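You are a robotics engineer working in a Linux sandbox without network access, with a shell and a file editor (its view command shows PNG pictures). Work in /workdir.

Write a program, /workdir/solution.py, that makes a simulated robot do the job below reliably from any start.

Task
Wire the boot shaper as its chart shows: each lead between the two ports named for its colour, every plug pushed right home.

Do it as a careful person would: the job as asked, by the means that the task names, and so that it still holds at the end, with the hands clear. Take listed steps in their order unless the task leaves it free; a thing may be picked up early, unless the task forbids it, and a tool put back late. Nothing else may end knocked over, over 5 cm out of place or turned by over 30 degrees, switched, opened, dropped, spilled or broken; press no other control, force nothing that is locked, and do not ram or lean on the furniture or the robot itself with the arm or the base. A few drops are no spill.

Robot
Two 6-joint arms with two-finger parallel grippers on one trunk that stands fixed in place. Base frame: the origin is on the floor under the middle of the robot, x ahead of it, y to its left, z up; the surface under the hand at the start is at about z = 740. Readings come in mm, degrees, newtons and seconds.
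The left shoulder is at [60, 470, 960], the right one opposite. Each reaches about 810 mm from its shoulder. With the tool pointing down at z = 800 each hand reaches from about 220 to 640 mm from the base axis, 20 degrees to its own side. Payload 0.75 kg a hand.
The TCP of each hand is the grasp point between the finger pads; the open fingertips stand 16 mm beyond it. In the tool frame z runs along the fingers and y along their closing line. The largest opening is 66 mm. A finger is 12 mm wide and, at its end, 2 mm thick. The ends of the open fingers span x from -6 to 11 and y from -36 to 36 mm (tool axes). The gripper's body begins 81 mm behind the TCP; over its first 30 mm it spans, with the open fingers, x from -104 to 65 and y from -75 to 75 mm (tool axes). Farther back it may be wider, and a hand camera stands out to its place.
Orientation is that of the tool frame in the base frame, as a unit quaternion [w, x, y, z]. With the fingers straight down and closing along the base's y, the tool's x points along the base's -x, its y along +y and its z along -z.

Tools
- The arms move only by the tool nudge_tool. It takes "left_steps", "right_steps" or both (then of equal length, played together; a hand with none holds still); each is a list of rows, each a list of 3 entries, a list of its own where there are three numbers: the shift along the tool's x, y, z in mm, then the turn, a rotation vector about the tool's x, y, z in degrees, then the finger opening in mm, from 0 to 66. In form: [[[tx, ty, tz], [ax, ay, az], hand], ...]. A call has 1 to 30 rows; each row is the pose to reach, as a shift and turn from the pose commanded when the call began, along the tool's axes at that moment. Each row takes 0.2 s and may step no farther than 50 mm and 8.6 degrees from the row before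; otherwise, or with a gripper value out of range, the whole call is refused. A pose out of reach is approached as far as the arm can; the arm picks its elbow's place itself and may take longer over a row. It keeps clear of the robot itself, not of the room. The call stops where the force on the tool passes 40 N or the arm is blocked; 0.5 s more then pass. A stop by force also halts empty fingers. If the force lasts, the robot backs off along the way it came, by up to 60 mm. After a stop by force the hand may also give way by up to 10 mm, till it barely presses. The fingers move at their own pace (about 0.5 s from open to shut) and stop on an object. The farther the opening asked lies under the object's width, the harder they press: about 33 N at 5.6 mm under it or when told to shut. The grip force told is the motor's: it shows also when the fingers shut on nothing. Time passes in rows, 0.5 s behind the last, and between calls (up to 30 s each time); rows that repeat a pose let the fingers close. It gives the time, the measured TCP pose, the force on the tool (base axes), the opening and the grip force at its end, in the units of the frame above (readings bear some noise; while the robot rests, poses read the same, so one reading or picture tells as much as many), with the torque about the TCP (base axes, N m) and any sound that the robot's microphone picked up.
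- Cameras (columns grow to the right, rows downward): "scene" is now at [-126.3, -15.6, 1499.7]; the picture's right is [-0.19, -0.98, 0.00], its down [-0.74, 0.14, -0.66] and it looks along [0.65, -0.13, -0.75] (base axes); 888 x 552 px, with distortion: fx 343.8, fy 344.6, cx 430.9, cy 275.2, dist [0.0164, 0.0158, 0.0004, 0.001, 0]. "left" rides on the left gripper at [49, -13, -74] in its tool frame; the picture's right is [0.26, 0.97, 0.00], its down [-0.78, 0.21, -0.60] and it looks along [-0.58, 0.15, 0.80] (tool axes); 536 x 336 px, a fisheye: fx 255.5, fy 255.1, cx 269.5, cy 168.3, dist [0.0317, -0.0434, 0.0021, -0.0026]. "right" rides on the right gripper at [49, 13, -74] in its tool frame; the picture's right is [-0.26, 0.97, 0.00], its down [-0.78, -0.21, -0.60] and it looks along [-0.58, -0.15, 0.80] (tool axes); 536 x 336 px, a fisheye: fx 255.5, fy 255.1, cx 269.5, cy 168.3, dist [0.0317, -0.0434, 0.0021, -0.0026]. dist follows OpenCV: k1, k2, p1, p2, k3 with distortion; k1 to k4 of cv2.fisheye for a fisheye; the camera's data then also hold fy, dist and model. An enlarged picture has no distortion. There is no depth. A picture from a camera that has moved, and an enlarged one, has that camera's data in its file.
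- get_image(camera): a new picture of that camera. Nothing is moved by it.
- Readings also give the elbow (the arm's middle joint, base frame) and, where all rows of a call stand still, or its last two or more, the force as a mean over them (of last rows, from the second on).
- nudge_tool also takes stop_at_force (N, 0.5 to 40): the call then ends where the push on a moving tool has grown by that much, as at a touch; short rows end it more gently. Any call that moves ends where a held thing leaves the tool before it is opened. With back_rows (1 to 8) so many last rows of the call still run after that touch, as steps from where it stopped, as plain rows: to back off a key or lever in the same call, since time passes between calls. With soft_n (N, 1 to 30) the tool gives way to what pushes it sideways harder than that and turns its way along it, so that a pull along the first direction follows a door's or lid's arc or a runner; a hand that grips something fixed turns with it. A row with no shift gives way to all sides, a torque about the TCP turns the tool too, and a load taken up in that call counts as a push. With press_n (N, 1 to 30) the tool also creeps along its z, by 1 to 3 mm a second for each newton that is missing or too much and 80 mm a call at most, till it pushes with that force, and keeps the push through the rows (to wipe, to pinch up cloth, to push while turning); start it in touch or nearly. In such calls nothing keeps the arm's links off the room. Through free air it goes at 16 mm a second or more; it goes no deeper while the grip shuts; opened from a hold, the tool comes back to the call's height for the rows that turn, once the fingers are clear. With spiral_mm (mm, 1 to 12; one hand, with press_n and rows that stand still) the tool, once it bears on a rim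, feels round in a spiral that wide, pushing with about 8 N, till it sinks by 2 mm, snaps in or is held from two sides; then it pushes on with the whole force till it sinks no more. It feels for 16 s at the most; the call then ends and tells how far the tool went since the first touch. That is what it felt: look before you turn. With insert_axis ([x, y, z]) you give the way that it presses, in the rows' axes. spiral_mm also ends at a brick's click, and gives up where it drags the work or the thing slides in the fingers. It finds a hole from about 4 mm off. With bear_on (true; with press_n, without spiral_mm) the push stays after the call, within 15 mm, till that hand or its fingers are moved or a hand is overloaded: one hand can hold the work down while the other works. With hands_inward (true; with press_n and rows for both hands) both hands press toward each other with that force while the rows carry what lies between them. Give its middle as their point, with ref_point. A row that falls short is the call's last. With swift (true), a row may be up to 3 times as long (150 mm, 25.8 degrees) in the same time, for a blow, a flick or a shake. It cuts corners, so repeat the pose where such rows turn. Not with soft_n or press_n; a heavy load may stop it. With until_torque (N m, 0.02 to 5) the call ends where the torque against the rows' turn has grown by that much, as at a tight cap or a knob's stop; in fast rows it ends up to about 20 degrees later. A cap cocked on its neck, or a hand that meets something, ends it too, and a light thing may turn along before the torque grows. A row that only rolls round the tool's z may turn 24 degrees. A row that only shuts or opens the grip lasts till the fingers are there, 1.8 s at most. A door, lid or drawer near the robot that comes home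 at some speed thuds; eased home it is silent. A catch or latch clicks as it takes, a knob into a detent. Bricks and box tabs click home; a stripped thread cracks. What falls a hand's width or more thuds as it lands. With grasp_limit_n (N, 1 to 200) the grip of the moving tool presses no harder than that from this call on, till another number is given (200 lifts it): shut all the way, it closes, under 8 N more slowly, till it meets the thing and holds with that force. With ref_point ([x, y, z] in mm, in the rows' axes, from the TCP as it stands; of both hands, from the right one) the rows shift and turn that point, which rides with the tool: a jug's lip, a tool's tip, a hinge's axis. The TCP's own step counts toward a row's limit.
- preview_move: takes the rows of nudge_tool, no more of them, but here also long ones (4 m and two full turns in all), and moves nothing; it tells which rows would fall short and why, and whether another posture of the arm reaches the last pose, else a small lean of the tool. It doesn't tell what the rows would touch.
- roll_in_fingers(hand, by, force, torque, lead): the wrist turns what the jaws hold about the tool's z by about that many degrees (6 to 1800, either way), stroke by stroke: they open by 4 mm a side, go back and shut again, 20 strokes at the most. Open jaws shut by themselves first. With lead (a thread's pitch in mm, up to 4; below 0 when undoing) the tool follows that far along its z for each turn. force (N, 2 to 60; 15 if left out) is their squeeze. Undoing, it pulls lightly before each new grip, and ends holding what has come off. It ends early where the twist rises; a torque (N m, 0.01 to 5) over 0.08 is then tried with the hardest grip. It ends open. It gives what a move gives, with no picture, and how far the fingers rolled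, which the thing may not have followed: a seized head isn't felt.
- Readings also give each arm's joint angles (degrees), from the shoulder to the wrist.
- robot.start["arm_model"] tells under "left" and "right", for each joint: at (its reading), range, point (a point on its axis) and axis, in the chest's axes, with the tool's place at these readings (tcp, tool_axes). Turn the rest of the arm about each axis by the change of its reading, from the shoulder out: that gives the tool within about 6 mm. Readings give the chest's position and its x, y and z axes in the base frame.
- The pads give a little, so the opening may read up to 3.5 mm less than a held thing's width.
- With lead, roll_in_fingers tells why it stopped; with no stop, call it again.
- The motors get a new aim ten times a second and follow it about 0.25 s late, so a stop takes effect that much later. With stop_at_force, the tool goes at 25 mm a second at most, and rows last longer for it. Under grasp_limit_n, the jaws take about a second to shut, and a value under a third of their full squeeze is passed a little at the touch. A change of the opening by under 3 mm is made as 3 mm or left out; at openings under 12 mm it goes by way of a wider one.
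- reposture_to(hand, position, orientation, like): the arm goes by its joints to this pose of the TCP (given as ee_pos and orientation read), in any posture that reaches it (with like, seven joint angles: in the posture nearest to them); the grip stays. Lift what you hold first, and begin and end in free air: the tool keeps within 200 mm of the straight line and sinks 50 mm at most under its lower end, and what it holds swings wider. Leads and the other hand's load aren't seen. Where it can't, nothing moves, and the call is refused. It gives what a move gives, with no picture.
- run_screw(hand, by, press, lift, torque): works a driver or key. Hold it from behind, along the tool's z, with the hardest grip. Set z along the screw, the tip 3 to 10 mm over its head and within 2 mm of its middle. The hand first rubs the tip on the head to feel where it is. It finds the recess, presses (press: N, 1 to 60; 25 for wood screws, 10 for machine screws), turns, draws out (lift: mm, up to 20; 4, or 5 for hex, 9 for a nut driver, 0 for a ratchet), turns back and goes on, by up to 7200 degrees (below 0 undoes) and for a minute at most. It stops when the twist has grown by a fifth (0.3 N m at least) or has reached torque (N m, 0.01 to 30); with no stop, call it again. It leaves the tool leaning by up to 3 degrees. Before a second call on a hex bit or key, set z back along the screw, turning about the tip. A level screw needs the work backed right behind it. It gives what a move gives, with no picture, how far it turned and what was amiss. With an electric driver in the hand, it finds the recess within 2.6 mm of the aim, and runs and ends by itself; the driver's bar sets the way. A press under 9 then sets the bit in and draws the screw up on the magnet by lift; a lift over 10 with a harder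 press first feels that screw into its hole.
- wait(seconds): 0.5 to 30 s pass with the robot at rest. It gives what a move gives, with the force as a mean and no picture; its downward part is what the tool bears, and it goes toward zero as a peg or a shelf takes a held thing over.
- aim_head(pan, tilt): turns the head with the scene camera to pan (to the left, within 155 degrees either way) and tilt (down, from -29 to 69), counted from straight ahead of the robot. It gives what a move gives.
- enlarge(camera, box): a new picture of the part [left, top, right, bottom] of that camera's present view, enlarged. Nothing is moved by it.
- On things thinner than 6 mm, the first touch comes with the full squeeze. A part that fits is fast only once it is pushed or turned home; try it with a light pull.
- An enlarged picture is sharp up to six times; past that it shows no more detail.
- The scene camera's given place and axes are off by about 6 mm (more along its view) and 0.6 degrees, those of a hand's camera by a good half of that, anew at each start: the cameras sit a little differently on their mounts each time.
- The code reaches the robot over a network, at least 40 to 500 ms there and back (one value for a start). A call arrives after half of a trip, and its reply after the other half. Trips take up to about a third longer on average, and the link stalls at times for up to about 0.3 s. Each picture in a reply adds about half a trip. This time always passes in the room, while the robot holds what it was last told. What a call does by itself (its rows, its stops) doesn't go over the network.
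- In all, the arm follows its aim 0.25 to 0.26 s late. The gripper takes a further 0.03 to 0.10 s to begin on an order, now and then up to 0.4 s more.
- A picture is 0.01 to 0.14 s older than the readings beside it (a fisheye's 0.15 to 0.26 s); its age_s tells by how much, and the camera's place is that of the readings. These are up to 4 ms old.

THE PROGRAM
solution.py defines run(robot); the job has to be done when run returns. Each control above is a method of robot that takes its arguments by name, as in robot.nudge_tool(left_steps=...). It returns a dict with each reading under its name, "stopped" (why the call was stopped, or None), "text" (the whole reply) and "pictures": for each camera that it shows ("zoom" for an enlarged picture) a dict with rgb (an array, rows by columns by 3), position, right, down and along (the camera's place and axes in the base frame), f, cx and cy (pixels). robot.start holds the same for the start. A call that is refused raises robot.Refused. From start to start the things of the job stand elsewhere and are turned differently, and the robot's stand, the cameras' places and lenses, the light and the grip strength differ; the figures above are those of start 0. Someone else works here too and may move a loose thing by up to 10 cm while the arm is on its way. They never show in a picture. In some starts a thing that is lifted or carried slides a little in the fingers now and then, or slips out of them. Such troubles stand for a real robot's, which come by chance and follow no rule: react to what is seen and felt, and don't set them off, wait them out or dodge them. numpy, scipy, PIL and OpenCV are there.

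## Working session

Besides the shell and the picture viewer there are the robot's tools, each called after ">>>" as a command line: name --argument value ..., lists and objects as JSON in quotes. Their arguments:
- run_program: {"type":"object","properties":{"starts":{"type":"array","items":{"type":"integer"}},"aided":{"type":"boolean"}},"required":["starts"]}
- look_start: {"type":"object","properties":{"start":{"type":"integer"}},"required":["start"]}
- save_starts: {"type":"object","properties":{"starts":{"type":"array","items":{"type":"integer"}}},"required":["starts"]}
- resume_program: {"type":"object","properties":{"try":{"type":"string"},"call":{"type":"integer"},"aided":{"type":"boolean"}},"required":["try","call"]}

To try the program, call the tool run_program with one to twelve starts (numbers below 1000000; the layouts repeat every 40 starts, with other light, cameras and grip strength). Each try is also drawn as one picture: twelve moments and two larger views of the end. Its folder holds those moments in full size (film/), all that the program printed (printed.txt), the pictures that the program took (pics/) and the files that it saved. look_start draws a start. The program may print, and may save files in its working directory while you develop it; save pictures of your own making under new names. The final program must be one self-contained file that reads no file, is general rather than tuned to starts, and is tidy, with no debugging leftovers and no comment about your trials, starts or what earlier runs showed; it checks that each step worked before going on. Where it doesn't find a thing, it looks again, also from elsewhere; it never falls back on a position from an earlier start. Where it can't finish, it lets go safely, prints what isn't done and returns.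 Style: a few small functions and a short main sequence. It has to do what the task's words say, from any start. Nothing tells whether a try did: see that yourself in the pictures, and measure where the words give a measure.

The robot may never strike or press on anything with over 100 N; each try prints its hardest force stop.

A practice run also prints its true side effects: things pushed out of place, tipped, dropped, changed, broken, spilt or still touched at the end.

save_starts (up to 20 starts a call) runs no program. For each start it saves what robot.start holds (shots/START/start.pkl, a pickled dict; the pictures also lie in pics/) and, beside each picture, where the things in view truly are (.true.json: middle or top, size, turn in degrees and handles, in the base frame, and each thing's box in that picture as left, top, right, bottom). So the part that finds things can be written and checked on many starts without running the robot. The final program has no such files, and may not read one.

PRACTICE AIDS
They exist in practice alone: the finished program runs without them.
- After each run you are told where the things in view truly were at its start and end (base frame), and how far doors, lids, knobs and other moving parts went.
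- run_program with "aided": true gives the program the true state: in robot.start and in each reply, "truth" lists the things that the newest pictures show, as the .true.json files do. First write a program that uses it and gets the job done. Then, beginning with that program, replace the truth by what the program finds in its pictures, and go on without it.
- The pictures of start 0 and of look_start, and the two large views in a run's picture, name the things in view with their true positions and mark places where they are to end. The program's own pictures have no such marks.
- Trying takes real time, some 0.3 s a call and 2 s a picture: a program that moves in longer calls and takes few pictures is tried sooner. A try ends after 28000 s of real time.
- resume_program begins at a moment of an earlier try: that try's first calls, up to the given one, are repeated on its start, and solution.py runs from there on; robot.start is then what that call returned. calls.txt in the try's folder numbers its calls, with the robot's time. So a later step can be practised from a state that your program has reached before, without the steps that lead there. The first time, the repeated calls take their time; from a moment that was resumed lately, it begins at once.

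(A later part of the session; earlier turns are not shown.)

```bash
cd /workdir && cat src/40* src/50*
```

```text
# ---------------------------------------------------------------- the arms

SHOULDERS = {"left": np.array([60.0, 470.0, 960.0]), "right": np.array([60.0, -470.0, 960.0])}
UPPER_ARM, FOREARM, HAND_LENGTH = np.array([59.55, 0.0, 300.0]), 300.0, 199.8
JOINT_RANGES = np.array([(-170, 170), (-95, 66), (25, 160), (-168, 168), (14, 118), (-168, 168)])
JOINT_PLAY = np.array([0.14, 1.1, 0.35, 0.12, 0.2, 0.12])
JOINT_STIFFNESS = np.array([3.0, 3.3, 6.5, 1.3, 2.2, 1.0])  # N m to a degree


def forward(hand, q):
    upper = about(2, q[0]) @ about(1, q[1])
    fore = upper @ about(1, q[2] - 90)
    R = fore @ about(0, q[3]) @ about(1, q[4]) @ about(0, q[5]) @ about(1, 90)
    return Pose(SHOULDERS[hand] + upper @ UPPER_ARM + FOREARM * fore[:, 0] + HAND_LENGTH * R[:, 2], R)


def inverse(hand, pose):
    """Joint angles for a tool pose, elbow up and wrist bent one way; None out of reach."""
    x, y, z = pose.p - HAND_LENGTH * pose.R[:, 2] - SHOULDERS[hand]
    out, upper = np.hypot(x, y), np.linalg.norm(UPPER_ARM)
    span = np.hypot(out, z)
    cosine = (upper ** 2 + span ** 2 - FOREARM ** 2) / (2 * upper * span)
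    if abs(cosine) > 1:
        return None
    lean = np.arctan2(out, z) - np.arccos(cosine)
    waist, shoulder, fore = np.degrees([np.arctan2(y, x), lean - np.arctan2(UPPER_ARM[0], UPPER_ARM[2]),
                                        np.arctan2(out - upper * np.sin(lean), z - upper * np.cos(lean))])
    M = (about(2, waist) @ about(1, fore - 90)).T @ pose.R @ about(1, -90)
    wrist = np.arctan2(M[1, 0], -M[2, 0]), np.arccos(np.clip(M[0, 0], -1, 1)), np.arctan2(M[0, 1], M[0, 2])
    return np.r_[waist, shoulder, fore - shoulder, np.degrees(wrist)]


def between(a, b, t):
    return Pose(a.p + t * (b.p - a.p), a.R @ turn(t * turn_vector(a.R.T @ b.R)))


def rows_between(hand, a, b, step):
    """Joint angles from a to b, so close that the tool goes at most step mm and 8 degrees each time."""
    for count in range(1, 400):
        rows = np.linspace(a, b, count + 1)
        poses = (forward(hand, q) for q in rows)
        if all(np.linalg.norm(n.p - m.p) < step and np.trace(m.R.T @ n.R) > 2.981 for m, n in pairwise(poses)):
            break
    return list(rows[1:])


def levers(hand, q):
    """How far the TCP goes for a degree of each joint."""
    return np.array([forward(hand, q + 0.01 * e).p - forward(hand, q).p for e in np.eye(6)]) * 100


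def reach(hand, q, point):
    """These joint angles with the wrist's kept and the others changed to bring the TCP to the point."""
    for _ in range(4):
        J = levers(hand, q)[:3]
        q = q + np.r_[np.linalg.solve(J @ J.T + 0.3 * np.eye(3), J @ (point - forward(hand, q).p)), 0, 0, 0]
        q = np.clip(q, *JOINT_RANGES.T)
    return q


def route_over(hand, a, b, height):
    """Joint angles that lift the TCP to this height, take it straight across as the wrist turns, and lower it."""
    start, end = forward(hand, a).p, forward(hand, b).p
    knots = np.array([(*start, 0), (*start[:2], max(start[2], height), 0),
                      (*end[:2], max(end[2], height), 1), (*end, 1)])
    scale = np.r_[np.full(3, 1 / 25), np.abs(b - a).max() / 6]
    rows = np.vstack([np.linspace(m, n, int(np.linalg.norm((n - m) * scale) + 1.99))[1:] for m, n in pairwise(knots)])
    return [reach(hand, a + row[3] * (b - a), row[:3]) for row in rows[:-1]] + [b]


class Trouble(Exception):
    """A step did not work."""


class Arm:
    """One arm. Its joints sag and trail their commands, so each move leads them by what was last seen of that."""

    def __init__(self, robot, hand):
        self.robot, self.hand, self.snapped = robot, hand, False
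        self.read(robot.start)
        self.aim, self.opening = self.joints, 66.0
        self.sag, self.camera_error = np.zeros(6), np.zeros(3)

    def read(self, reply):
        w, x, y, z = reply[self.hand + "_orientation"]
        self.pose = Pose(reply[self.hand + "_ee_pos"], Rotation.from_quat([x, y, z, w]).as_matrix())
        self.joints = inverse(self.hand, self.pose)
        self.gap = reply[self.hand + "_finger_gap"]
        self.reply = self.listen(reply)

    def listen(self, reply):
        """A plug snaps as it goes home and pops as it leaves."""
        snap, pop = (reply["text"].rfind(sound) for sound in ("snap", "pop"))
        self.snapped = snap > pop or snap == pop and self.snapped
        return reply

    def solve(self, pose):
        joints = inverse(self.hand, pose)
        if joints is None:
            raise Trouble(f"out of the {self.hand} arm's reach")
        return joints

    def command(self, aims, step=40.0, **options):
        """Plays joint commands in rows of at most step mm. False if a call was stopped."""
        rows = [row for a, b in zip([self.aim, *aims], aims) for row in rows_between(self.hand, a, b, step)]
        rows += rows[-1:] * 2
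        for first in range(0, len(rows), 30):
            origin = forward(self.hand, self.aim).inv
            poses = [origin @ forward(self.hand, q) for q in rows[first:first + 30]]
            steps = [[pose.p.tolist(), turn_vector(pose.R).tolist(), float(self.opening)] for pose in poses]
            self.read(self.robot.nudge_tool(**{self.hand + "_steps": steps}, **options))
            if self.reply["stopped"]:
                self.aim = self.joints + self.sag
                return False
            self.aim = rows[first:first + 30][-1]
        return True

    def follow(self, route, step=40.0, free=True):
        """Moves through these joint angles. In free air it must get there; otherwise it may end at a touch."""
        aims, play = [], np.clip(self.aim - self.joints - self.sag, -1.5 * JOINT_PLAY - 0.1, 1.5 * JOINT_PLAY + 0.1)
        for last, q in pairwise([self.joints, *route]):
            moving = np.abs(q - last) > 0.06
            play = np.where(moving, np.sign(q - last) * JOINT_PLAY, play)
            aims.append(q + self.sag + play)
        through = self.command(aims, step)
        if free:
            if not through or np.linalg.norm(self.pose.p - forward(self.hand, route[-1]).p) > 35:
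                raise Trouble(f"the {self.hand} arm was held up")
            if "out of reach" not in self.reply["text"] and np.abs(route[-1] - self.joints).max() < 4:
                self.sag = np.clip(self.sag + 0.7 * moving * (route[-1] - self.joints), -2.5, 2.5)

    def glide(self, goal, step=20.0, free=True):
        """Moves the tool straight to goal."""
        change = self.pose.inv @ goal
        count = int(max(np.linalg.norm(change.p) / step, np.linalg.norm(turn_vector(change.R)) / 5)) + 1
        self.follow([self.solve(between(self.pose, goal, t)) for t in np.linspace(0, 1, count + 1)[1:]], free=free)

    def touch_down(self, pose, rise=UP):
        """Lowers the tool along this line to the pose and on, step by step, till the bench holds it; then eases off."""
        self.glide(pose.shifted(rise), step=5, free=False)
        for _ in range(7):
            last, aim = self.pose, self.aim
            if not self.command([aim + self.solve(last.shifted(-5 * rise)) - self.joints]):
                break
            if last.p[2] - self.pose.p[2] < 2.3 or self.reply[self.hand + "_contact_force"][2] > 20:
                self.command([aim])
                break

    def relax(self):
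        """Stops bearing on what the tool touches."""
        self.command([self.joints + self.sag])

    def push(self, pose, force, ease=True):
        """Bears for a second on what is at this pose, leading each joint by what it yields under the force."""
        rest = self.solve(pose)
        torques = np.degrees(levers(self.hand, rest) @ force) / 1000
        lead = torques / JOINT_STIFFNESS + JOINT_PLAY * np.tanh(3 * torques)
        self.command([rest + self.sag + lead] * 5 + [rest + self.sag] * ease, step=15.0)

    def settle(self, pose):
        """Commands the pose outright, which is close by, so that the command is known again."""
        like = self.reply[self.hand + "_joint angles"]
        orientation = np.roll(Rotation.from_matrix(pose.R).as_quat(), 1).tolist()
        self.read(self.robot.reposture_to(hand=self.hand, position=pose.p.tolist(), orientation=orientation, like=like))
        self.aim = self.solve(pose)

    def grip(self, opening, squeeze=200):
        self.opening = opening
        if not self.command([self.aim], grasp_limit_n=squeeze):
            self.command([self.aim])

    def look(self, box=(150, 0, 390, 260)):
        """This part of the hand camera's view, enlarged; without a box, all of it."""
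        reply = self.robot.enlarge(camera=self.hand, box=list(box)) if box else self.robot.get_image(camera=self.hand)
        return View(self.listen(reply)["pictures"]["zoom" if box else self.hand], -self.pose.R @ self.camera_error)

    def fingers(self):
        return [self.pose(part) for part, _ in finger_shape(self.gap, 50.0)]

    def calibrate(self):
        """Finds how the camera sits, from where it shows the open fingertips."""
        view, shape = self.look((70, 0, 470, 250)), finger_shape(self.gap)
        guesses = [self.pose @ Pose(shift) for shift in (np.zeros(3), *4 * np.eye(3), *-4 * np.eye(3))]
        tries = [fit(view, shape, guess, (3, 3, 3, 0.3, 0.3, 0.3), keep=lambda points: points[:, 2] > -12)
                 for guess in guesses]
        self.camera_error = self.pose.inv(max(tries, key=lambda found: found[1].sum())[0].p)


# ---------------------------------------------------------------- what is known of the bench

AHEAD = Pose((540, 50, BENCH))


def hand_points(opening):
    """Points all over the hand, in the tool's frame, and the extra room that each should have."""
    fingers = [(3 + sx * (5 + 0.35 * d), sy * (opening / 2 + y), 16 - d) for d in (0, 10, 22, 36, 50, 70)
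               for y in (0, 3 + min(0.45 * d, 20)) for sx in (-1, 1) for sy in (-1, 1)]
    rail, mount = ((-24, 24), (-76, 76), (-100, -74)), ((-112, -20), (-23, 23), (-135, -92))
    camera, wrist = ((42, 66), (-26, 26), (-96, -70)), ((-32, 32), (-32, 32), (-210, -100))
    body = [point for block in (rail, mount, camera, wrist)
            for point in product(*(np.linspace(a, b, (b - a) // 33 + 2) for a, b in block))]
    return np.array(fingers + body), np.r_[np.zeros(len(fingers)), np.full(len(body), 5.0)]


def parking(hand):
    return Pose((300, np.sign(SHOULDERS[hand][1]) * 440, 1040), axes((-1, 0, 0), -UP))


def ray_gap(view, a, b):
    """How far point b lies from the line of sight to point a."""
    return np.linalg.norm(np.cross(unit(a - view.pose.p), b - view.pose.p))


def at_height(view, points, z):
    """Where the lines of sight to these points have this height."""
    return points + (view.pose.p - points) * (z - points[..., 2:]) / (view.pose.p[2] - points[..., 2:])


class Cell:
    """The arms, the rig, the ports whose plugs are home, and the plugs and cables last seen lying about."""

    def __init__(self, robot):
        self.robot = robot
        self.arms = {hand: Arm(robot, hand) for hand in HANDS}
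        self.rig, self.wide, self.view = AHEAD, None, None
        self.shift, self.shifts = np.zeros(3), []
        self.filled, self.covered, self.loose, self.cables = {}, {}, {}, {}
        self.tries, self.clearings, self.setbacks = Counter(), Counter(), Counter()
        self.misses, self.taken, self.bad_spots = [], [], []

    def port(self, name):
        return self.rig @ Pose((*PORTS[name], DECK))

    def expect(self, arm, name):
        """Where this arm, whose readings are off, will find the port, going by those that it filled in the same row."""
        errors = [other.error for other in self.filled.values()
                  if other.arm is arm and abs(PORTS[other.port][0] - PORTS[name][0]) < 50]
        return self.port(name).shifted(np.sum(errors, 0) / (len(errors) + 0.3))

    def open_ports(self, colour):
        return [name for name in CHART[colour] if name not in self.filled]

    def due_ports(self, colour):
        """The ports that this lead may go into now.

        A finished lead sags over the port that it spans, so that one is filled before. The switch's lead is fastened at
        the far port first, lest it come to lie over the hand.
        """
        ports = self.open_ports(colour)
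        if colour not in SPANNED:
            return ports[-1:]
        return [port for port in ports if SPANNED[colour] in self.filled or port in SPANNED.values()]

    def anchor(self, colour):
        """Where the lead is already fast, or None."""
        return next((self.port(name).p for name in CHART[colour] if name in self.filled), None)

    def room(self, points):
        """How far each point stays off the rig, the plugs in it and the robot's platform."""
        posts = [(x - 8, x + 8, y - 8, y + 8, DECK + 55) for name, (x, y) in PORTS.items() if name in self.filled]
        boxes = np.array([((x0, y0, -99), (x1, y1, top)) for x0, x1, y0, y1, top in SOLIDS + posts])
        platform = np.maximum(points[..., 0] - PLATFORM_EDGE, points[..., 2] - PLATFORM_TOP)
        return np.minimum(clearance(self.rig.inv(points), boxes), platform)

    def snags(self, points):
        """Whether any of these points is where the cable of a finished lead may arch."""
        ends = [np.array([PORTS[name] for name in CHART[colour]]) for colour in CHART if not self.open_ports(colour)]
        boxes = np.array([((*xy.min(0) - (45, 10), 0), (*xy.max(0) + (45, 10), DECK + 110)) for xy in ends])
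        return bool(ends) and clearance(self.rig.inv(points), boxes).min() < 0

    def bench(self, z):
        """A grid over the part of the bench where the leads can be."""
        x, y = self.rig.p[:2].round()
        return plane((max(PLATFORM_EDGE - 30, x - 330), y - 580), (x + 110, y + 580), z)

    def travel(self, arm, goal, load=None):
        """Takes the tool to goal over the obstacles; with a load, whose far end is this point, as low as it can."""
        points = np.vstack([hand_points(arm.opening)[0], np.zeros(3) if load is None else load])

        def cost(height):
            rooms = np.array([self.room(forward(arm.hand, q)(points)).min() for q in routes[height]])
            return 3 * (np.maximum(25 - rooms, 0) ** 2).sum() + height

        heights = range(920 if load is None else 840, 1030, 25)
        routes = {height: route_over(arm.hand, arm.joints, arm.solve(goal), height) for height in heights}
        arm.follow(routes[min(routes, key=cost)], step=45.0)

    def park(self, arm):
        pose = parking(arm.hand)
        if np.linalg.norm(arm.pose.p - pose.p) > 30:
            sag = arm.sag
            self.travel(arm, pose)
            arm.settle(pose)
            arm.sag = sag

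    def clear(self):
        for arm in self.arms.values():
            self.park(arm)

    def prepare(self):
        self.clear()
        for arm in self.arms.values():
            arm.calibrate()
        self.find_rig()

    def enlarge(self, low, high):
        """The head camera's view between these corners."""
        box = np.r_[np.maximum(low, 0), np.minimum(high, self.wide.rgb.shape[1::-1])].astype(int).tolist()
        return View(self.robot.enlarge(camera="scene", box=box)["pictures"]["zoom"], self.shift)

    def find_rig(self):
        for pan, tilt in ((0, 55), (-12, 48), (12, 48)):
            self.robot.aim_head(pan=pan, tilt=tilt)
            self.wide = View(self.robot.get_image(camera="scene")["pictures"]["scene"])
            names = sorted(PORTS, key=lambda name: name != "START")
            self.rig, contrasts = match_rig(self.wide, AHEAD, (60, 100, 0, 0, 0, 3), names)
            if (contrasts > 0.2).sum() >= 7:
                return
        raise Trouble("the boot shaper was not found")

    def survey(self):
        """Looks over the bench from the head, whose view is shifted to agree with what the hands have seen so far."""
        self.clear()
        if self.shifts:
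            change = np.median(self.shifts, 0) * (1, 1, 0) - self.shift
            self.shift = self.shift + change
            self.rig, self.wide.pose = self.rig.shifted(change), self.wide.pose.shifted(change)
        x, y, z = self.rig.p
        corners = self.wide.project(list(product((PLATFORM_EDGE, x + 110), (y - 600, y + 600), [z])))
        first, self.view = self.view is None, self.enlarge(corners.min(0), corners.max(0))
        if first:
            self.rig = match_rig(self.view, self.rig, (4, 4, 0, 0, 0, 1), list(PORTS))[0]
        self.filled = {port: plug for port, plug in self.filled.items() if self.holds(port, plug.colour)}
        self.loose = {colour: self.candidates(self.view, colour)[:len(self.open_ports(colour))] for colour in CHART}
        self.cables = self.trace(self.view, self.bench(BENCH + 2))
        self.covered = {port: colour for port, colour in product(PORTS, SPANNED) if self.covers(colour, port)}

    def holds(self, port, colour):
        """Whether the plug still stands in its port, as far as the head can tell."""
        patch = list(product([-4], range(-12, 13, 3), range(2, 35, 4)))
        return colour == "black" or colour_count(self.view, self.port(port)(patch), colour) > 4

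    def covers(self, colour, port):
        """Whether this lead, fast at one end, lies on another's open port and may yet be moved off it."""
        movable = len(self.open_ports(colour)) == 1 and self.clearings[colour] < 4
        free = port not in self.filled and port not in CHART[colour]
        return movable and free and colour_count(self.view, self.port(port)(rings(4, 8, 12, 16)), colour) > 2

    def trace(self, view, grid, hiding=()):
        """The maps of the cables over this grid."""
        coarse = grid[::4, ::4]
        bare = np.minimum(self.room(coarse), self.room(at_height(view, coarse, BENCH + 35))) > 10
        for part in hiding:
            corners = hull(view, part)[1]
            bare &= [[outside(corners, uv, 12) for uv in row] for row in view.project(coarse)]
        bare = bare.repeat(4, 0).repeat(4, 1)[:grid.shape[0], :grid.shape[1]]
        return cable_maps(top_view(view, grid), bare, 90 if hiding else 350)

    def missed(self, colour, pose, within):
        """How often a hand has failed to see a plug here that points this way, give or take so many degrees."""
        return sum(np.linalg.norm(pose.p - other.p) < 15 and angle(pose.R[:, 0], other.R[:, 0]) <= within
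                   for name, other in self.misses if name == colour)

    def candidates(self, view, colour):
        """What looks like a loose plug of this colour in a picture of the bench, the likeliest first."""
        if not self.open_ports(colour):
            return []
        error = 18 if view is self.view else 40
        fixed = [(self.port(name)((0, 0, z)), error) for name in self.filled for z in (5, 20, 35)]
        fixed += [(self.port(name).p, 16) for name in PORTS if colour == "black"] + [(self.rig(BUTTON), 26)]
        found = []
        for score, pose in spot_plugs(view, colour, self.bench(BENCH + WIDTH[colour] / 2)):
            on_deck = Pose(at_height(view, pose.p, pose.p[2] + DECK), pose.R)
            if self.room(on_deck.p - 12 * UP) < -2 and on_deck.p[0] > PLATFORM_EDGE:
                pose = on_deck
            if self.room(pose.p) > -4 and all(ray_gap(view, pose.p, point) > radius for point, radius in fixed):
                shaded = colour == "black" and self.room(pose.p) < 18
                found.append((score * 0.7 ** (self.missed(colour, pose, 180) + shaded), pose))
        return [pose for score, pose in sorted(found, key=lambda spot: -spot[0]) if score > 0.25]

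    def examine(self, view, colour, guess):
        """The score and pose of a plug at guess. One whose mate is in a port may be standing on its pin's tip."""
        found = []
        for yaw, (roll, pitch) in product((0, 180), [(0, 0), (45, 0)] + [(0, 40)] * (self.anchor(colour) is not None)):
            z = guess.p[2] + pitch * (PIN[colour] + 10) / 72
            way = Pose(at_height(view, guess.p, z), guess.R @ about(2, yaw) @ turn((roll, pitch, 0)))
            pose, rating = sight(view, colour, swung(way))
            pose = Pose((*at_height(view, pose.p, z)[:2], guess.p[2]), level(pose).R)
            plain = rating[0] > (0.72 if colour == "black" else 0.6)
            found.append((rating @ WEIGHTS * plain - 0.4 * self.missed(colour, pose, 45), pose))
        return max(found, key=lambda sighting: sighting[0])

    def confirm(self, colour, view=None):
        """Keeps those candidates that prove to be plugs, in the given picture or else in close-ups from the head."""
        plugs = []
        for guess in self.candidates(view or self.view, colour)[:7]:
            middle = self.wide.project(guess.p)
            score, pose = self.examine(view or self.enlarge(middle - (74, 46), middle + (74, 46)), colour, guess)
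            if score > 2.7 and all(np.linalg.norm(pose.p - plug.p) > 12 for plug in plugs):
                plugs.append(pose)
            if len(plugs) == len(self.open_ports(colour)):
                break
        self.loose[colour] = plugs

    def search(self, colour):
        """Looks with the hands' cameras where the platform and the switch hide the bench from the head."""
        side = np.sign(sum(PORTS[name][1] for name in CHART[colour]) or 1)
        for y in side * np.array([400, 130, -130, -400]):
            arm, inner = self.arms["left" if y > 0 else "right"], abs(y) < 300
            place = self.rig((-170, y, 200)) if inner else (300, y, 930)
            self.travel(arm, Pose(place, axes((0, np.sign(y), 0), -UP)))
            self.confirm(colour, arm.look((90, 0, 450, 230)))
            if inner:
                self.park(arm)
            if self.loose[colour]:
                break
```

```bash
cd /workdir && cat src/60*
```

```text
# ---------------------------------------------------------------- planning

SPAN = 320.0  # a carried plug drags its mate along from this far
SLACK = 255.0  # how far from its port the other end of a lead can be carried
TETHER = 195.0  # and how near it is drawn when it is let go
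BACK = 90.0
TILTS = (72, 55, 90)
BODY, NECK, CABLE, NOSE = 3, 23, 45, -24  # how far behind a plug's middle the fingers take it
PIVOT, LIMIT = 30.0, 700.0  # costs
PAD = np.array([3.0, 0.0, 9.5])


def cheapest(options):
    return min(options, key=lambda option: option[0], default=(np.inf, None))


class Grasp:
    """A way to take a lying plug: the angle from its pin to the fingers, the hand's yaw and roll, and where."""

    def __init__(self, colour, tilt=55, yaw=0, roll=0, rear=BODY):
        self.colour, self.tilt, self.rear, self.turned = colour, tilt, rear, 180 * (abs(yaw) > 90)
        self.pivotable = rear == BODY and not self.turned
        self.insertable = self.pivotable and tilt == 55 and abs(roll) < 20
        self.kind = tilt, self.turned, self.pivotable, self.insertable
        width, skew = {BODY: WIDTH[colour], NOSE: 4.0}.get(rear, 7.0), np.radians(abs(abs(yaw) - self.turned))
        self.opening = width / np.cos(skew) + 12 * np.tan(skew) + (11 if rear == NOSE else 14)
        R = about(2, yaw) @ about(0, roll) @ about(1, tilt - 90) @ about(0, 180)
        tips = np.array(list(product((-2, 8), (-width / 2 - 3, width / 2 + 3), (16,)))) @ R.T
        self.tool = Pose((*((-rear, 0, 0) - R @ PAD)[:2], 2.5 - WIDTH[colour] / 2 - tips[:, 2].min()), R)
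        self.points, self.margins = hand_points(self.opening)
        self.cost = (50 + 2 * abs(roll)) * skew + 1.5 * abs(roll) + 1.5 * abs(rear - BODY)

    @cached_property
    def squared(self):
        """The grasp once the fingers have squared the plug."""
        return Grasp(self.colour, self.tilt, self.turned, 0, self.rear)


@cache
def all_grasps(colour):
    slants = [*product((0, -15, 15, -30, 30), (0, -15, 15)), (0, -30), (0, 30)]
    ways = product(TILTS, (0, 180), slants, (BODY, NECK, CABLE, NOSE))
    grasps = [Grasp(colour, tilt, turned + yaw, roll, rear) for tilt, turned, (yaw, roll), rear in ways]
    return sorted(grasps, key=lambda grasp: grasp.cost)


def strain(hand, tool, back=BACK):
    """The cost of the postures at this tool pose and on the way in along the fingers; infinite out of range."""
    postures = [inverse(hand, tool @ Pose((0, 0, -d))) for d in (0, back)]
    if any(q is None for q in postures) or np.abs(postures[0] - postures[1]).max() > 70:
        return np.inf
    spare = min(np.min([q - JOINT_RANGES[:, 0], JOINT_RANGES[:, 1] - q]) for q in postures)
    return np.inf if spare < 2 else 2 * max(14 - spare, 0)


def grasp_cost(cell, hand, target, grasp):
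    """How awkward this grasp is on a plug, or a piece of cable, that lies so; infinite where it cannot be done."""
    tool = target @ grasp.tool
    cost = strain(hand, tool)
    if cost == np.inf:
        return cost
    points = tool(grasp.points)
    way = np.array([points, points - 40 * tool.R[:, 2]])
    rooms = cell.room(way) - grasp.margins
    if rooms.min() < -1 or (points[:, 2] - 2 * grasp.margins).min() < BENCH - 9:
        return np.inf
    others = [other((x, 0, 0)) for colour, plugs in cell.loose.items() for other in plugs
              if np.linalg.norm(other.p - target.p) > 8 for x in range(-20, 11 + int(PIN[colour]), 10)]
    crowding = max(14 - np.linalg.norm(points[:, None] - others, axis=2).min(), 0) if others else 0
    repeats = sum(np.linalg.norm(tool.p - taken.p) < 15 and np.trace(tool.R.T @ taken.R) > 2.9 for taken in cell.taken)
    tightness = 4 * max(12 - rooms.min(), 0) + 25 * max(2 - rooms.min(), 0) + 90 * cell.snags(points[grasp.margins > 0])
    return cost + grasp.cost + tightness + 6 * crowding + 120 * repeats


def adjusted(cell, hand, target, grasp, seen):
    """The best grasp of this kind, for which the hand need not turn much, on a target that proves to point as seen."""
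    planned, target = target @ grasp.tool, Pose(target.p, seen.R)
    if angle(planned.R[:, 1], (target @ grasp.tool).R[:, 1]) < 6:
        return grasp
    options = []
    for other in all_grasps(grasp.colour):
        if other.kind == grasp.kind and (cost := grasp_cost(cell, hand, target, other)) < np.inf:
            change = np.abs(inverse(hand, target @ other.tool) - inverse(hand, planned)).max()
            if change < 110:
                options.append((cost + change / 2, other))
    if not options:
        raise Trouble("there is no room for the hand")
    return cheapest(options)[1]


def upright(disc, azimuth, gap=0.0):
    """A plug's pose over a port, its upper face toward a hand that points this way; at gap 0 it is home."""
    return Pose(disc((0, 0, HALF_BODY + gap)), axes(-disc.R[:, 2], -heading(azimuth)))


def stance(cell, hand, port, held):
    """The cost and azimuth of the best way for this hand to put a plug, held so, into the port."""
    (points, margins), best = hand_points(28.0), (np.inf, None)
    for azimuth in range(-130, 131, 5):
        tool = upright(cell.port(port), azimuth) @ held.inv
        cost = strain(hand, tool, 110.0)
        if cost < np.inf:
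            clear = (cell.room(tool(points)) - margins)[points[:, 2] < -10].min()
            cost += 3 * max(70 - inverse(hand, tool)[2], 0) + 3 * max(10 - clear, 0) + abs(azimuth) / 5
            best = cheapest([best, (cost if clear > -3 else np.inf, azimuth)])
    return best


def chord(end, tail):
    """The frame of a lead that lies between these points, at its first end."""
    return Pose(end, axes((end - tail) * (1, 1, 0), UP))


def trailing(cell, plug, point, slack=SPAN):
    """Where a loose plug comes to lie when its mate is taken to the point, and the cost of that."""
    way = (plug.p - point) * (1, 1, 0)
    drag = np.linalg.norm(way) - slack
    if drag <= 0:
        return plug, 0.2 * max(-0.3 * slack - drag, 0)
    end = Pose(plug.p - drag * unit(way), axes(way, UP))
    return end, 0.15 * drag + 120 * (cell.room(np.linspace(plug.p, end.p, 8)[1:]).min() < 10)


Move = namedtuple("Move", "hand target grasp spot port by_cable", defaults=[False])


class Plan:
    """Weighs what to do next with a lead.

    In a move, a hand takes a plug or the cable and goes to a spot on the bench, to a port, or by the one to the other.
    A lead that has to wait is only drawn aside: off the ports that it covers, or off the lead that it pins.
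    """

    def __init__(self, cell, colour, pinned=None):
        due = [port for port in cell.due_ports(colour) if port not in cell.covered and not pinned]
        self.cell, self.colour, self.pinned, self.anchor = cell, colour, pinned, cell.anchor(colour)
        self.ports, self.waiting = due or cell.open_ports(colour), not due
        self.pressing, self.slanted, self.steep = (Grasp(colour, tilt) for tilt in (45, 55, 90))
        self.cable, self.stances = cell.bench(BENCH + WIDTH[colour] / 2)[cell.cables[colour] > 0], {}
        for port in self.ports:
            costs = {hand: stance(cell, hand, port, self.slanted.tool.inv)[0] for hand in HANDS}
            self.stances |= {(hand, port): cost - min(costs.values()) for hand, cost in costs.items() if cost < np.inf}

    @property
    def unsure(self):
        """Whether a plug of the lead is out of sight."""
        return len(self.cell.loose[self.colour]) < len(self.cell.open_ports(self.colour))

    def lost_end(self):
        """The point where the cable goes out of sight; None if nothing of it is seen."""
        known = [plug.p for plug in self.cell.loose[self.colour]] + ([] if self.anchor is None else [self.anchor])
        spans = np.linalg.norm(self.cable[:, None] - np.reshape(known, (-1, 3)), axis=2)
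        return cheapest(zip(self.cell.room(self.cable) - np.where(spans < SPAN, spans, 0).sum(1), self.cable))[1]

    def mate(self, plug):
        """The lead's other loose plug, or a guess at it; None if that one is in a port."""
        if not self.unsure:
            return next((other for other in self.cell.loose[self.colour] if other is not plug), None)
        end = self.lost_end()
        return chord(plug((-240, 0, 0)) if end is None or distance(end, plug.p) < 120 else end, plug.p)

    def points_of(self, colours):
        """Points on what is seen of these leads."""
        cell = self.cell
        plugs = [plug((x, 0, 0)) for colour in colours for plug in cell.loose[colour] for x in (0, 25)]
        return np.vstack([cell.bench(BENCH)[sum(cell.cables[colour] for colour in colours) > 0][::10], *plugs])

    def takes(self, target):
        """The cost, hand and grasp of the cheapest workable grasp of each kind."""
        kinds = {}
        for grasp, hand in product(all_grasps(self.colour), HANDS):
            kind = hand, grasp.kind
            best = kinds.get(kind, (np.inf,))
            if grasp.cost < best[0]:
                kinds[kind] = cheapest([best, (grasp_cost(self.cell, hand, target, grasp), hand, grasp)])
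        return [take for take in kinds.values() if take[0] < np.inf]

    def onward(self, hand, mate):
        """The cost and name of the best port for a plug in this hand, with what that does to the mate."""
        ways = []
        for port in self.ports:
            cost, point = self.stances.get((hand, port), np.inf), self.cell.port(port).p
            if mate and cost < np.inf:
                end, drag = trailing(self.cell, mate, point, TETHER)
                hemmed = 9 * max(60 - self.cell.room(end.p), 0) + 3 * max(170 - distance(mate.p, point), 0)
                cost += drag + min(hemmed, 400)
            ways.append((cost, port))
        return cheapest(ways)

    def within(self, point, length):
        return self.anchor is None or distance(point, self.anchor) < length

    def free_points(self, room):
        """Points of the bench that have this much room and that the lead can reach."""
        grid = self.cell.bench(BENCH + WIDTH[self.colour] / 2)[:-170:22, ::30].reshape(-1, 3)
        grid = grid[(self.cell.room(grid) > room) & (grid[:, 0] > max(PLATFORM_EDGE + 80, self.cell.rig.p[0] - 280))]
        return [point for point in grid if self.within(point, SLACK)]

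    def overlap(self, plug, mate, point, tail, pinned):
        """The cost of what still lies beyond these points, or on the rig, once the whole lead is drawn to here."""
        old, new = distance(plug.p, mate.p), distance(point, tail)
        bow = chord(plug.p, mate.p).inv(self.cable[::30])
        laid = chord(point, tail)(bow[(np.abs(bow[:, 1]) < 130) & (bow[:, 0] < 0)] * (new / old, 1, 1))
        ahead, aside, _ = (laid[:, None] - pinned).T
        beyond = ((ahead + 35) * (np.abs(aside) < 20)).max(0, initial=0)
        cost = 5 * beyond.sum() / max(len(laid), 1) + 2 * beyond.max(initial=0) + 30 * (self.cell.room(laid) < 0).sum()
        return cost + 8 * max(old - new, 0) + angle(point - tail, plug.p - mate.p)

    def places(self, plug, mate):
        """The cost of bringing the plug to each free point, its pose there in line with its cable, and the mate's."""
        cell, found = self.cell, []
        others = [other.p for plugs in cell.loose.values() for other in plugs if other is not plug] + cell.bad_spots
        covered = [cell.port(port).p for port, colour in cell.covered.items() if colour == self.colour and self.waiting]
        cables, pinned = self.points_of(set(CHART) - {self.colour}), self.pinned and self.points_of([self.pinned])
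        for point in self.free_points(45):
            if mate:
                end, cost = trailing(cell, mate, point)
                cost += self.unsure * 2 * max(90 - distance(end.p, mate.p), 0)
                cost += self.overlap(plug, mate, point, end.p, pinned) if self.pinned else 0
            else:
                end, cost = Pose(self.anchor), 0.3 * max(180 - distance(point, self.anchor), 0)
                cost += sum(4 * max(105 - angle((point - end.p) * (1, 1, 0), port - end.p), 0) for port in covered)
            cost += 0.08 * distance(point, plug.p) + 0.5 * max(80 - cell.room(point), 0)
            cost += sum(1.5 * max(70 - distance(point, other), 0) for other in others)
            cost += 1.5 * (40 - np.linalg.norm(cables - point, axis=1).min(initial=40))
            found.append((cost, chord(point, end.p), mate and end))
        return sorted(found, key=lambda place: place[0])

    def pivot(self, hand, places):
        """The cost, spot and port of the best way for this hand to swivel its plug on the bench and go on to a port."""
        best = (LIMIT, None, None)
        for cost, place, mate in places:
            onward, port = self.onward(hand, mate) if cost < best[0] else (np.inf, None)
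            for yaw in range(-105, 106, 15):
                taut = 0 if self.anchor is None else distance(place.p, self.anchor) + 0.6 * abs(yaw) - SLACK + 20
                total = PIVOT + cost + onward + 0.3 * abs(yaw) + max(taut, 0)
                if total < best[0]:
                    laid = place @ Pose(R=about(2, yaw))
                    total += grasp_cost(self.cell, hand, laid, self.pressing)
                    best = cheapest([best, (total, laid @ self.pressing.tool, port)])
        return best

    def prospect(self, plug, mate):
        """The cost of going on with a plug that is to lie so, which its cable may swing either way."""
        costs = np.full(3, 260 + 0.3 * min(abs(plug.p[1] - self.cell.port(port).p[1]) for port in self.ports))
        for hand in {hand for hand, _ in self.stances}:
            takes = [min(grasp_cost(self.cell, hand, plug @ Pose(R=about(2, yaw)), grasp) + extra
                         for grasp, extra in ((self.slanted, 0), (self.steep, PIVOT + 20))) for yaw in (-30, 0, 30)]
            costs = np.minimum(costs, self.onward(hand, mate)[0] + np.array(takes))
        return costs.mean()

    def insertion(self, plug, mate, takes, places):
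        """The best move that ends with this plug in a port."""
        best = (LIMIT, None)
        for hand in {hand for hand, _ in self.stances}:
            onward, port = self.onward(hand, mate)
            ways = {"insertable": (onward, None, port), "pivotable": self.pivot(hand, places)}
            for kind, (cost, spot, port) in ways.items():
                best = cheapest([best] + [(cost + take + 120 * self.unsure, Move(hand, plug, grasp, spot, port))
                                          for take, by, grasp in takes if by == hand and getattr(grasp, kind)])
        return best

    def relocation(self, plug, takes, places, limit):
        """The best move, under this cost, that lays the plug where the lead is easier to go on with."""
        best, easiest = (limit, None), cheapest(takes)[0]
        for cost, place, mate in places:
            if cost + easiest < best[0] and distance(place.p, plug.p) > 50 and self.within(place.p, TETHER + 10):
                cost += min(self.prospect(place, mate), self.prospect(mate, place) if mate else np.inf)
                for (take, hand, grasp), yaw in product(takes, (0, -25, 25, -50, 50)):
                    total, laid = cost + take + 0.5 * abs(yaw), place @ Pose(R=about(2, yaw))
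                    total += 60 * (self.anchor is not None and grasp.turned > 0)
                    if total < best[0]:
                        total += grasp_cost(self.cell, hand, laid, grasp.squared) - grasp.squared.cost
                        best = cheapest([best, (total, Move(hand, plug, grasp, laid @ grasp.squared.tool, None))])
        return best

    def plug_move(self):
        """The best move of one of the loose plugs, or None."""
        plugs, best, toll = self.cell.loose[self.colour], (LIMIT, None), 70 + 15 * self.cell.tries[self.colour]
        for plug in plugs:
            mate, takes = self.mate(plug), self.takes(plug)
            if takes:
                places = self.places(plug, mate)
                best = best if self.waiting else cheapest([best, self.insertion(plug, mate, takes, places)])
                cost, move = self.relocation(plug, takes, places, best[0] - toll if best[1] else LIMIT)
                best = (cost + toll, move) if move else best
        return best[1]

    def tug(self):
        """A move that takes the cable near a hidden or hemmed-in end and draws that end into the open; or None."""
        cell, plugs, best = self.cell, self.cell.loose[self.colour], (np.inf, None)
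        pieces = [piece for piece in cable_poses(self.cable) if self.anchor is None or not self.within(piece.p, 100)]
        if not pieces:
            return None
        end = self.lost_end() if self.unsure else plugs[cell.tries[self.colour] % len(plugs)].p
        shifts = [point - end for point in self.free_points(70) if distance(point, end) > 70]
        shifts = sorted(shifts, key=np.linalg.norm)[:12]
        for piece in sorted(pieces, key=lambda piece: distance(piece.p, end)):
            far = (0.6 if self.anchor is None else 3) * abs(distance(piece.p, end) - 50)
            for (take, hand, grasp), shift in product(self.takes(piece) if far < best[0] else (), shifts):
                laid = piece.shifted(shift * (1, 1, 0))
                cost = far + take + 0.3 * np.linalg.norm(shift) + (90 - grasp.tilt)
                slack = self.within(laid.p, 190) or not self.within(piece.p, distance(laid.p, self.anchor))
                if cost < best[0] and grasp.rear == BODY and slack:
                    cost += grasp_cost(cell, hand, laid, grasp)
                    best = cheapest([best, (cost, Move(hand, piece, grasp, laid @ grasp.tool, None, True))])
        return best[1]

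    def retreat(self, hand, port):
        """The tool pose that lays down a plug from this port so far off that the whole lead follows into the open."""
        start = Pose(self.cell.port(port).p)
        places = [(cost + 3 * max(120 - distance(end.p, start.p), 0), place, end)
                  for cost, place, end in self.places(start, start)]
        move = self.relocation(start, [(0, hand, self.slanted)], places, np.inf)[1]
        if move is None:
            raise Trouble("there is no room to lay the lead down")
        return move.spot
```

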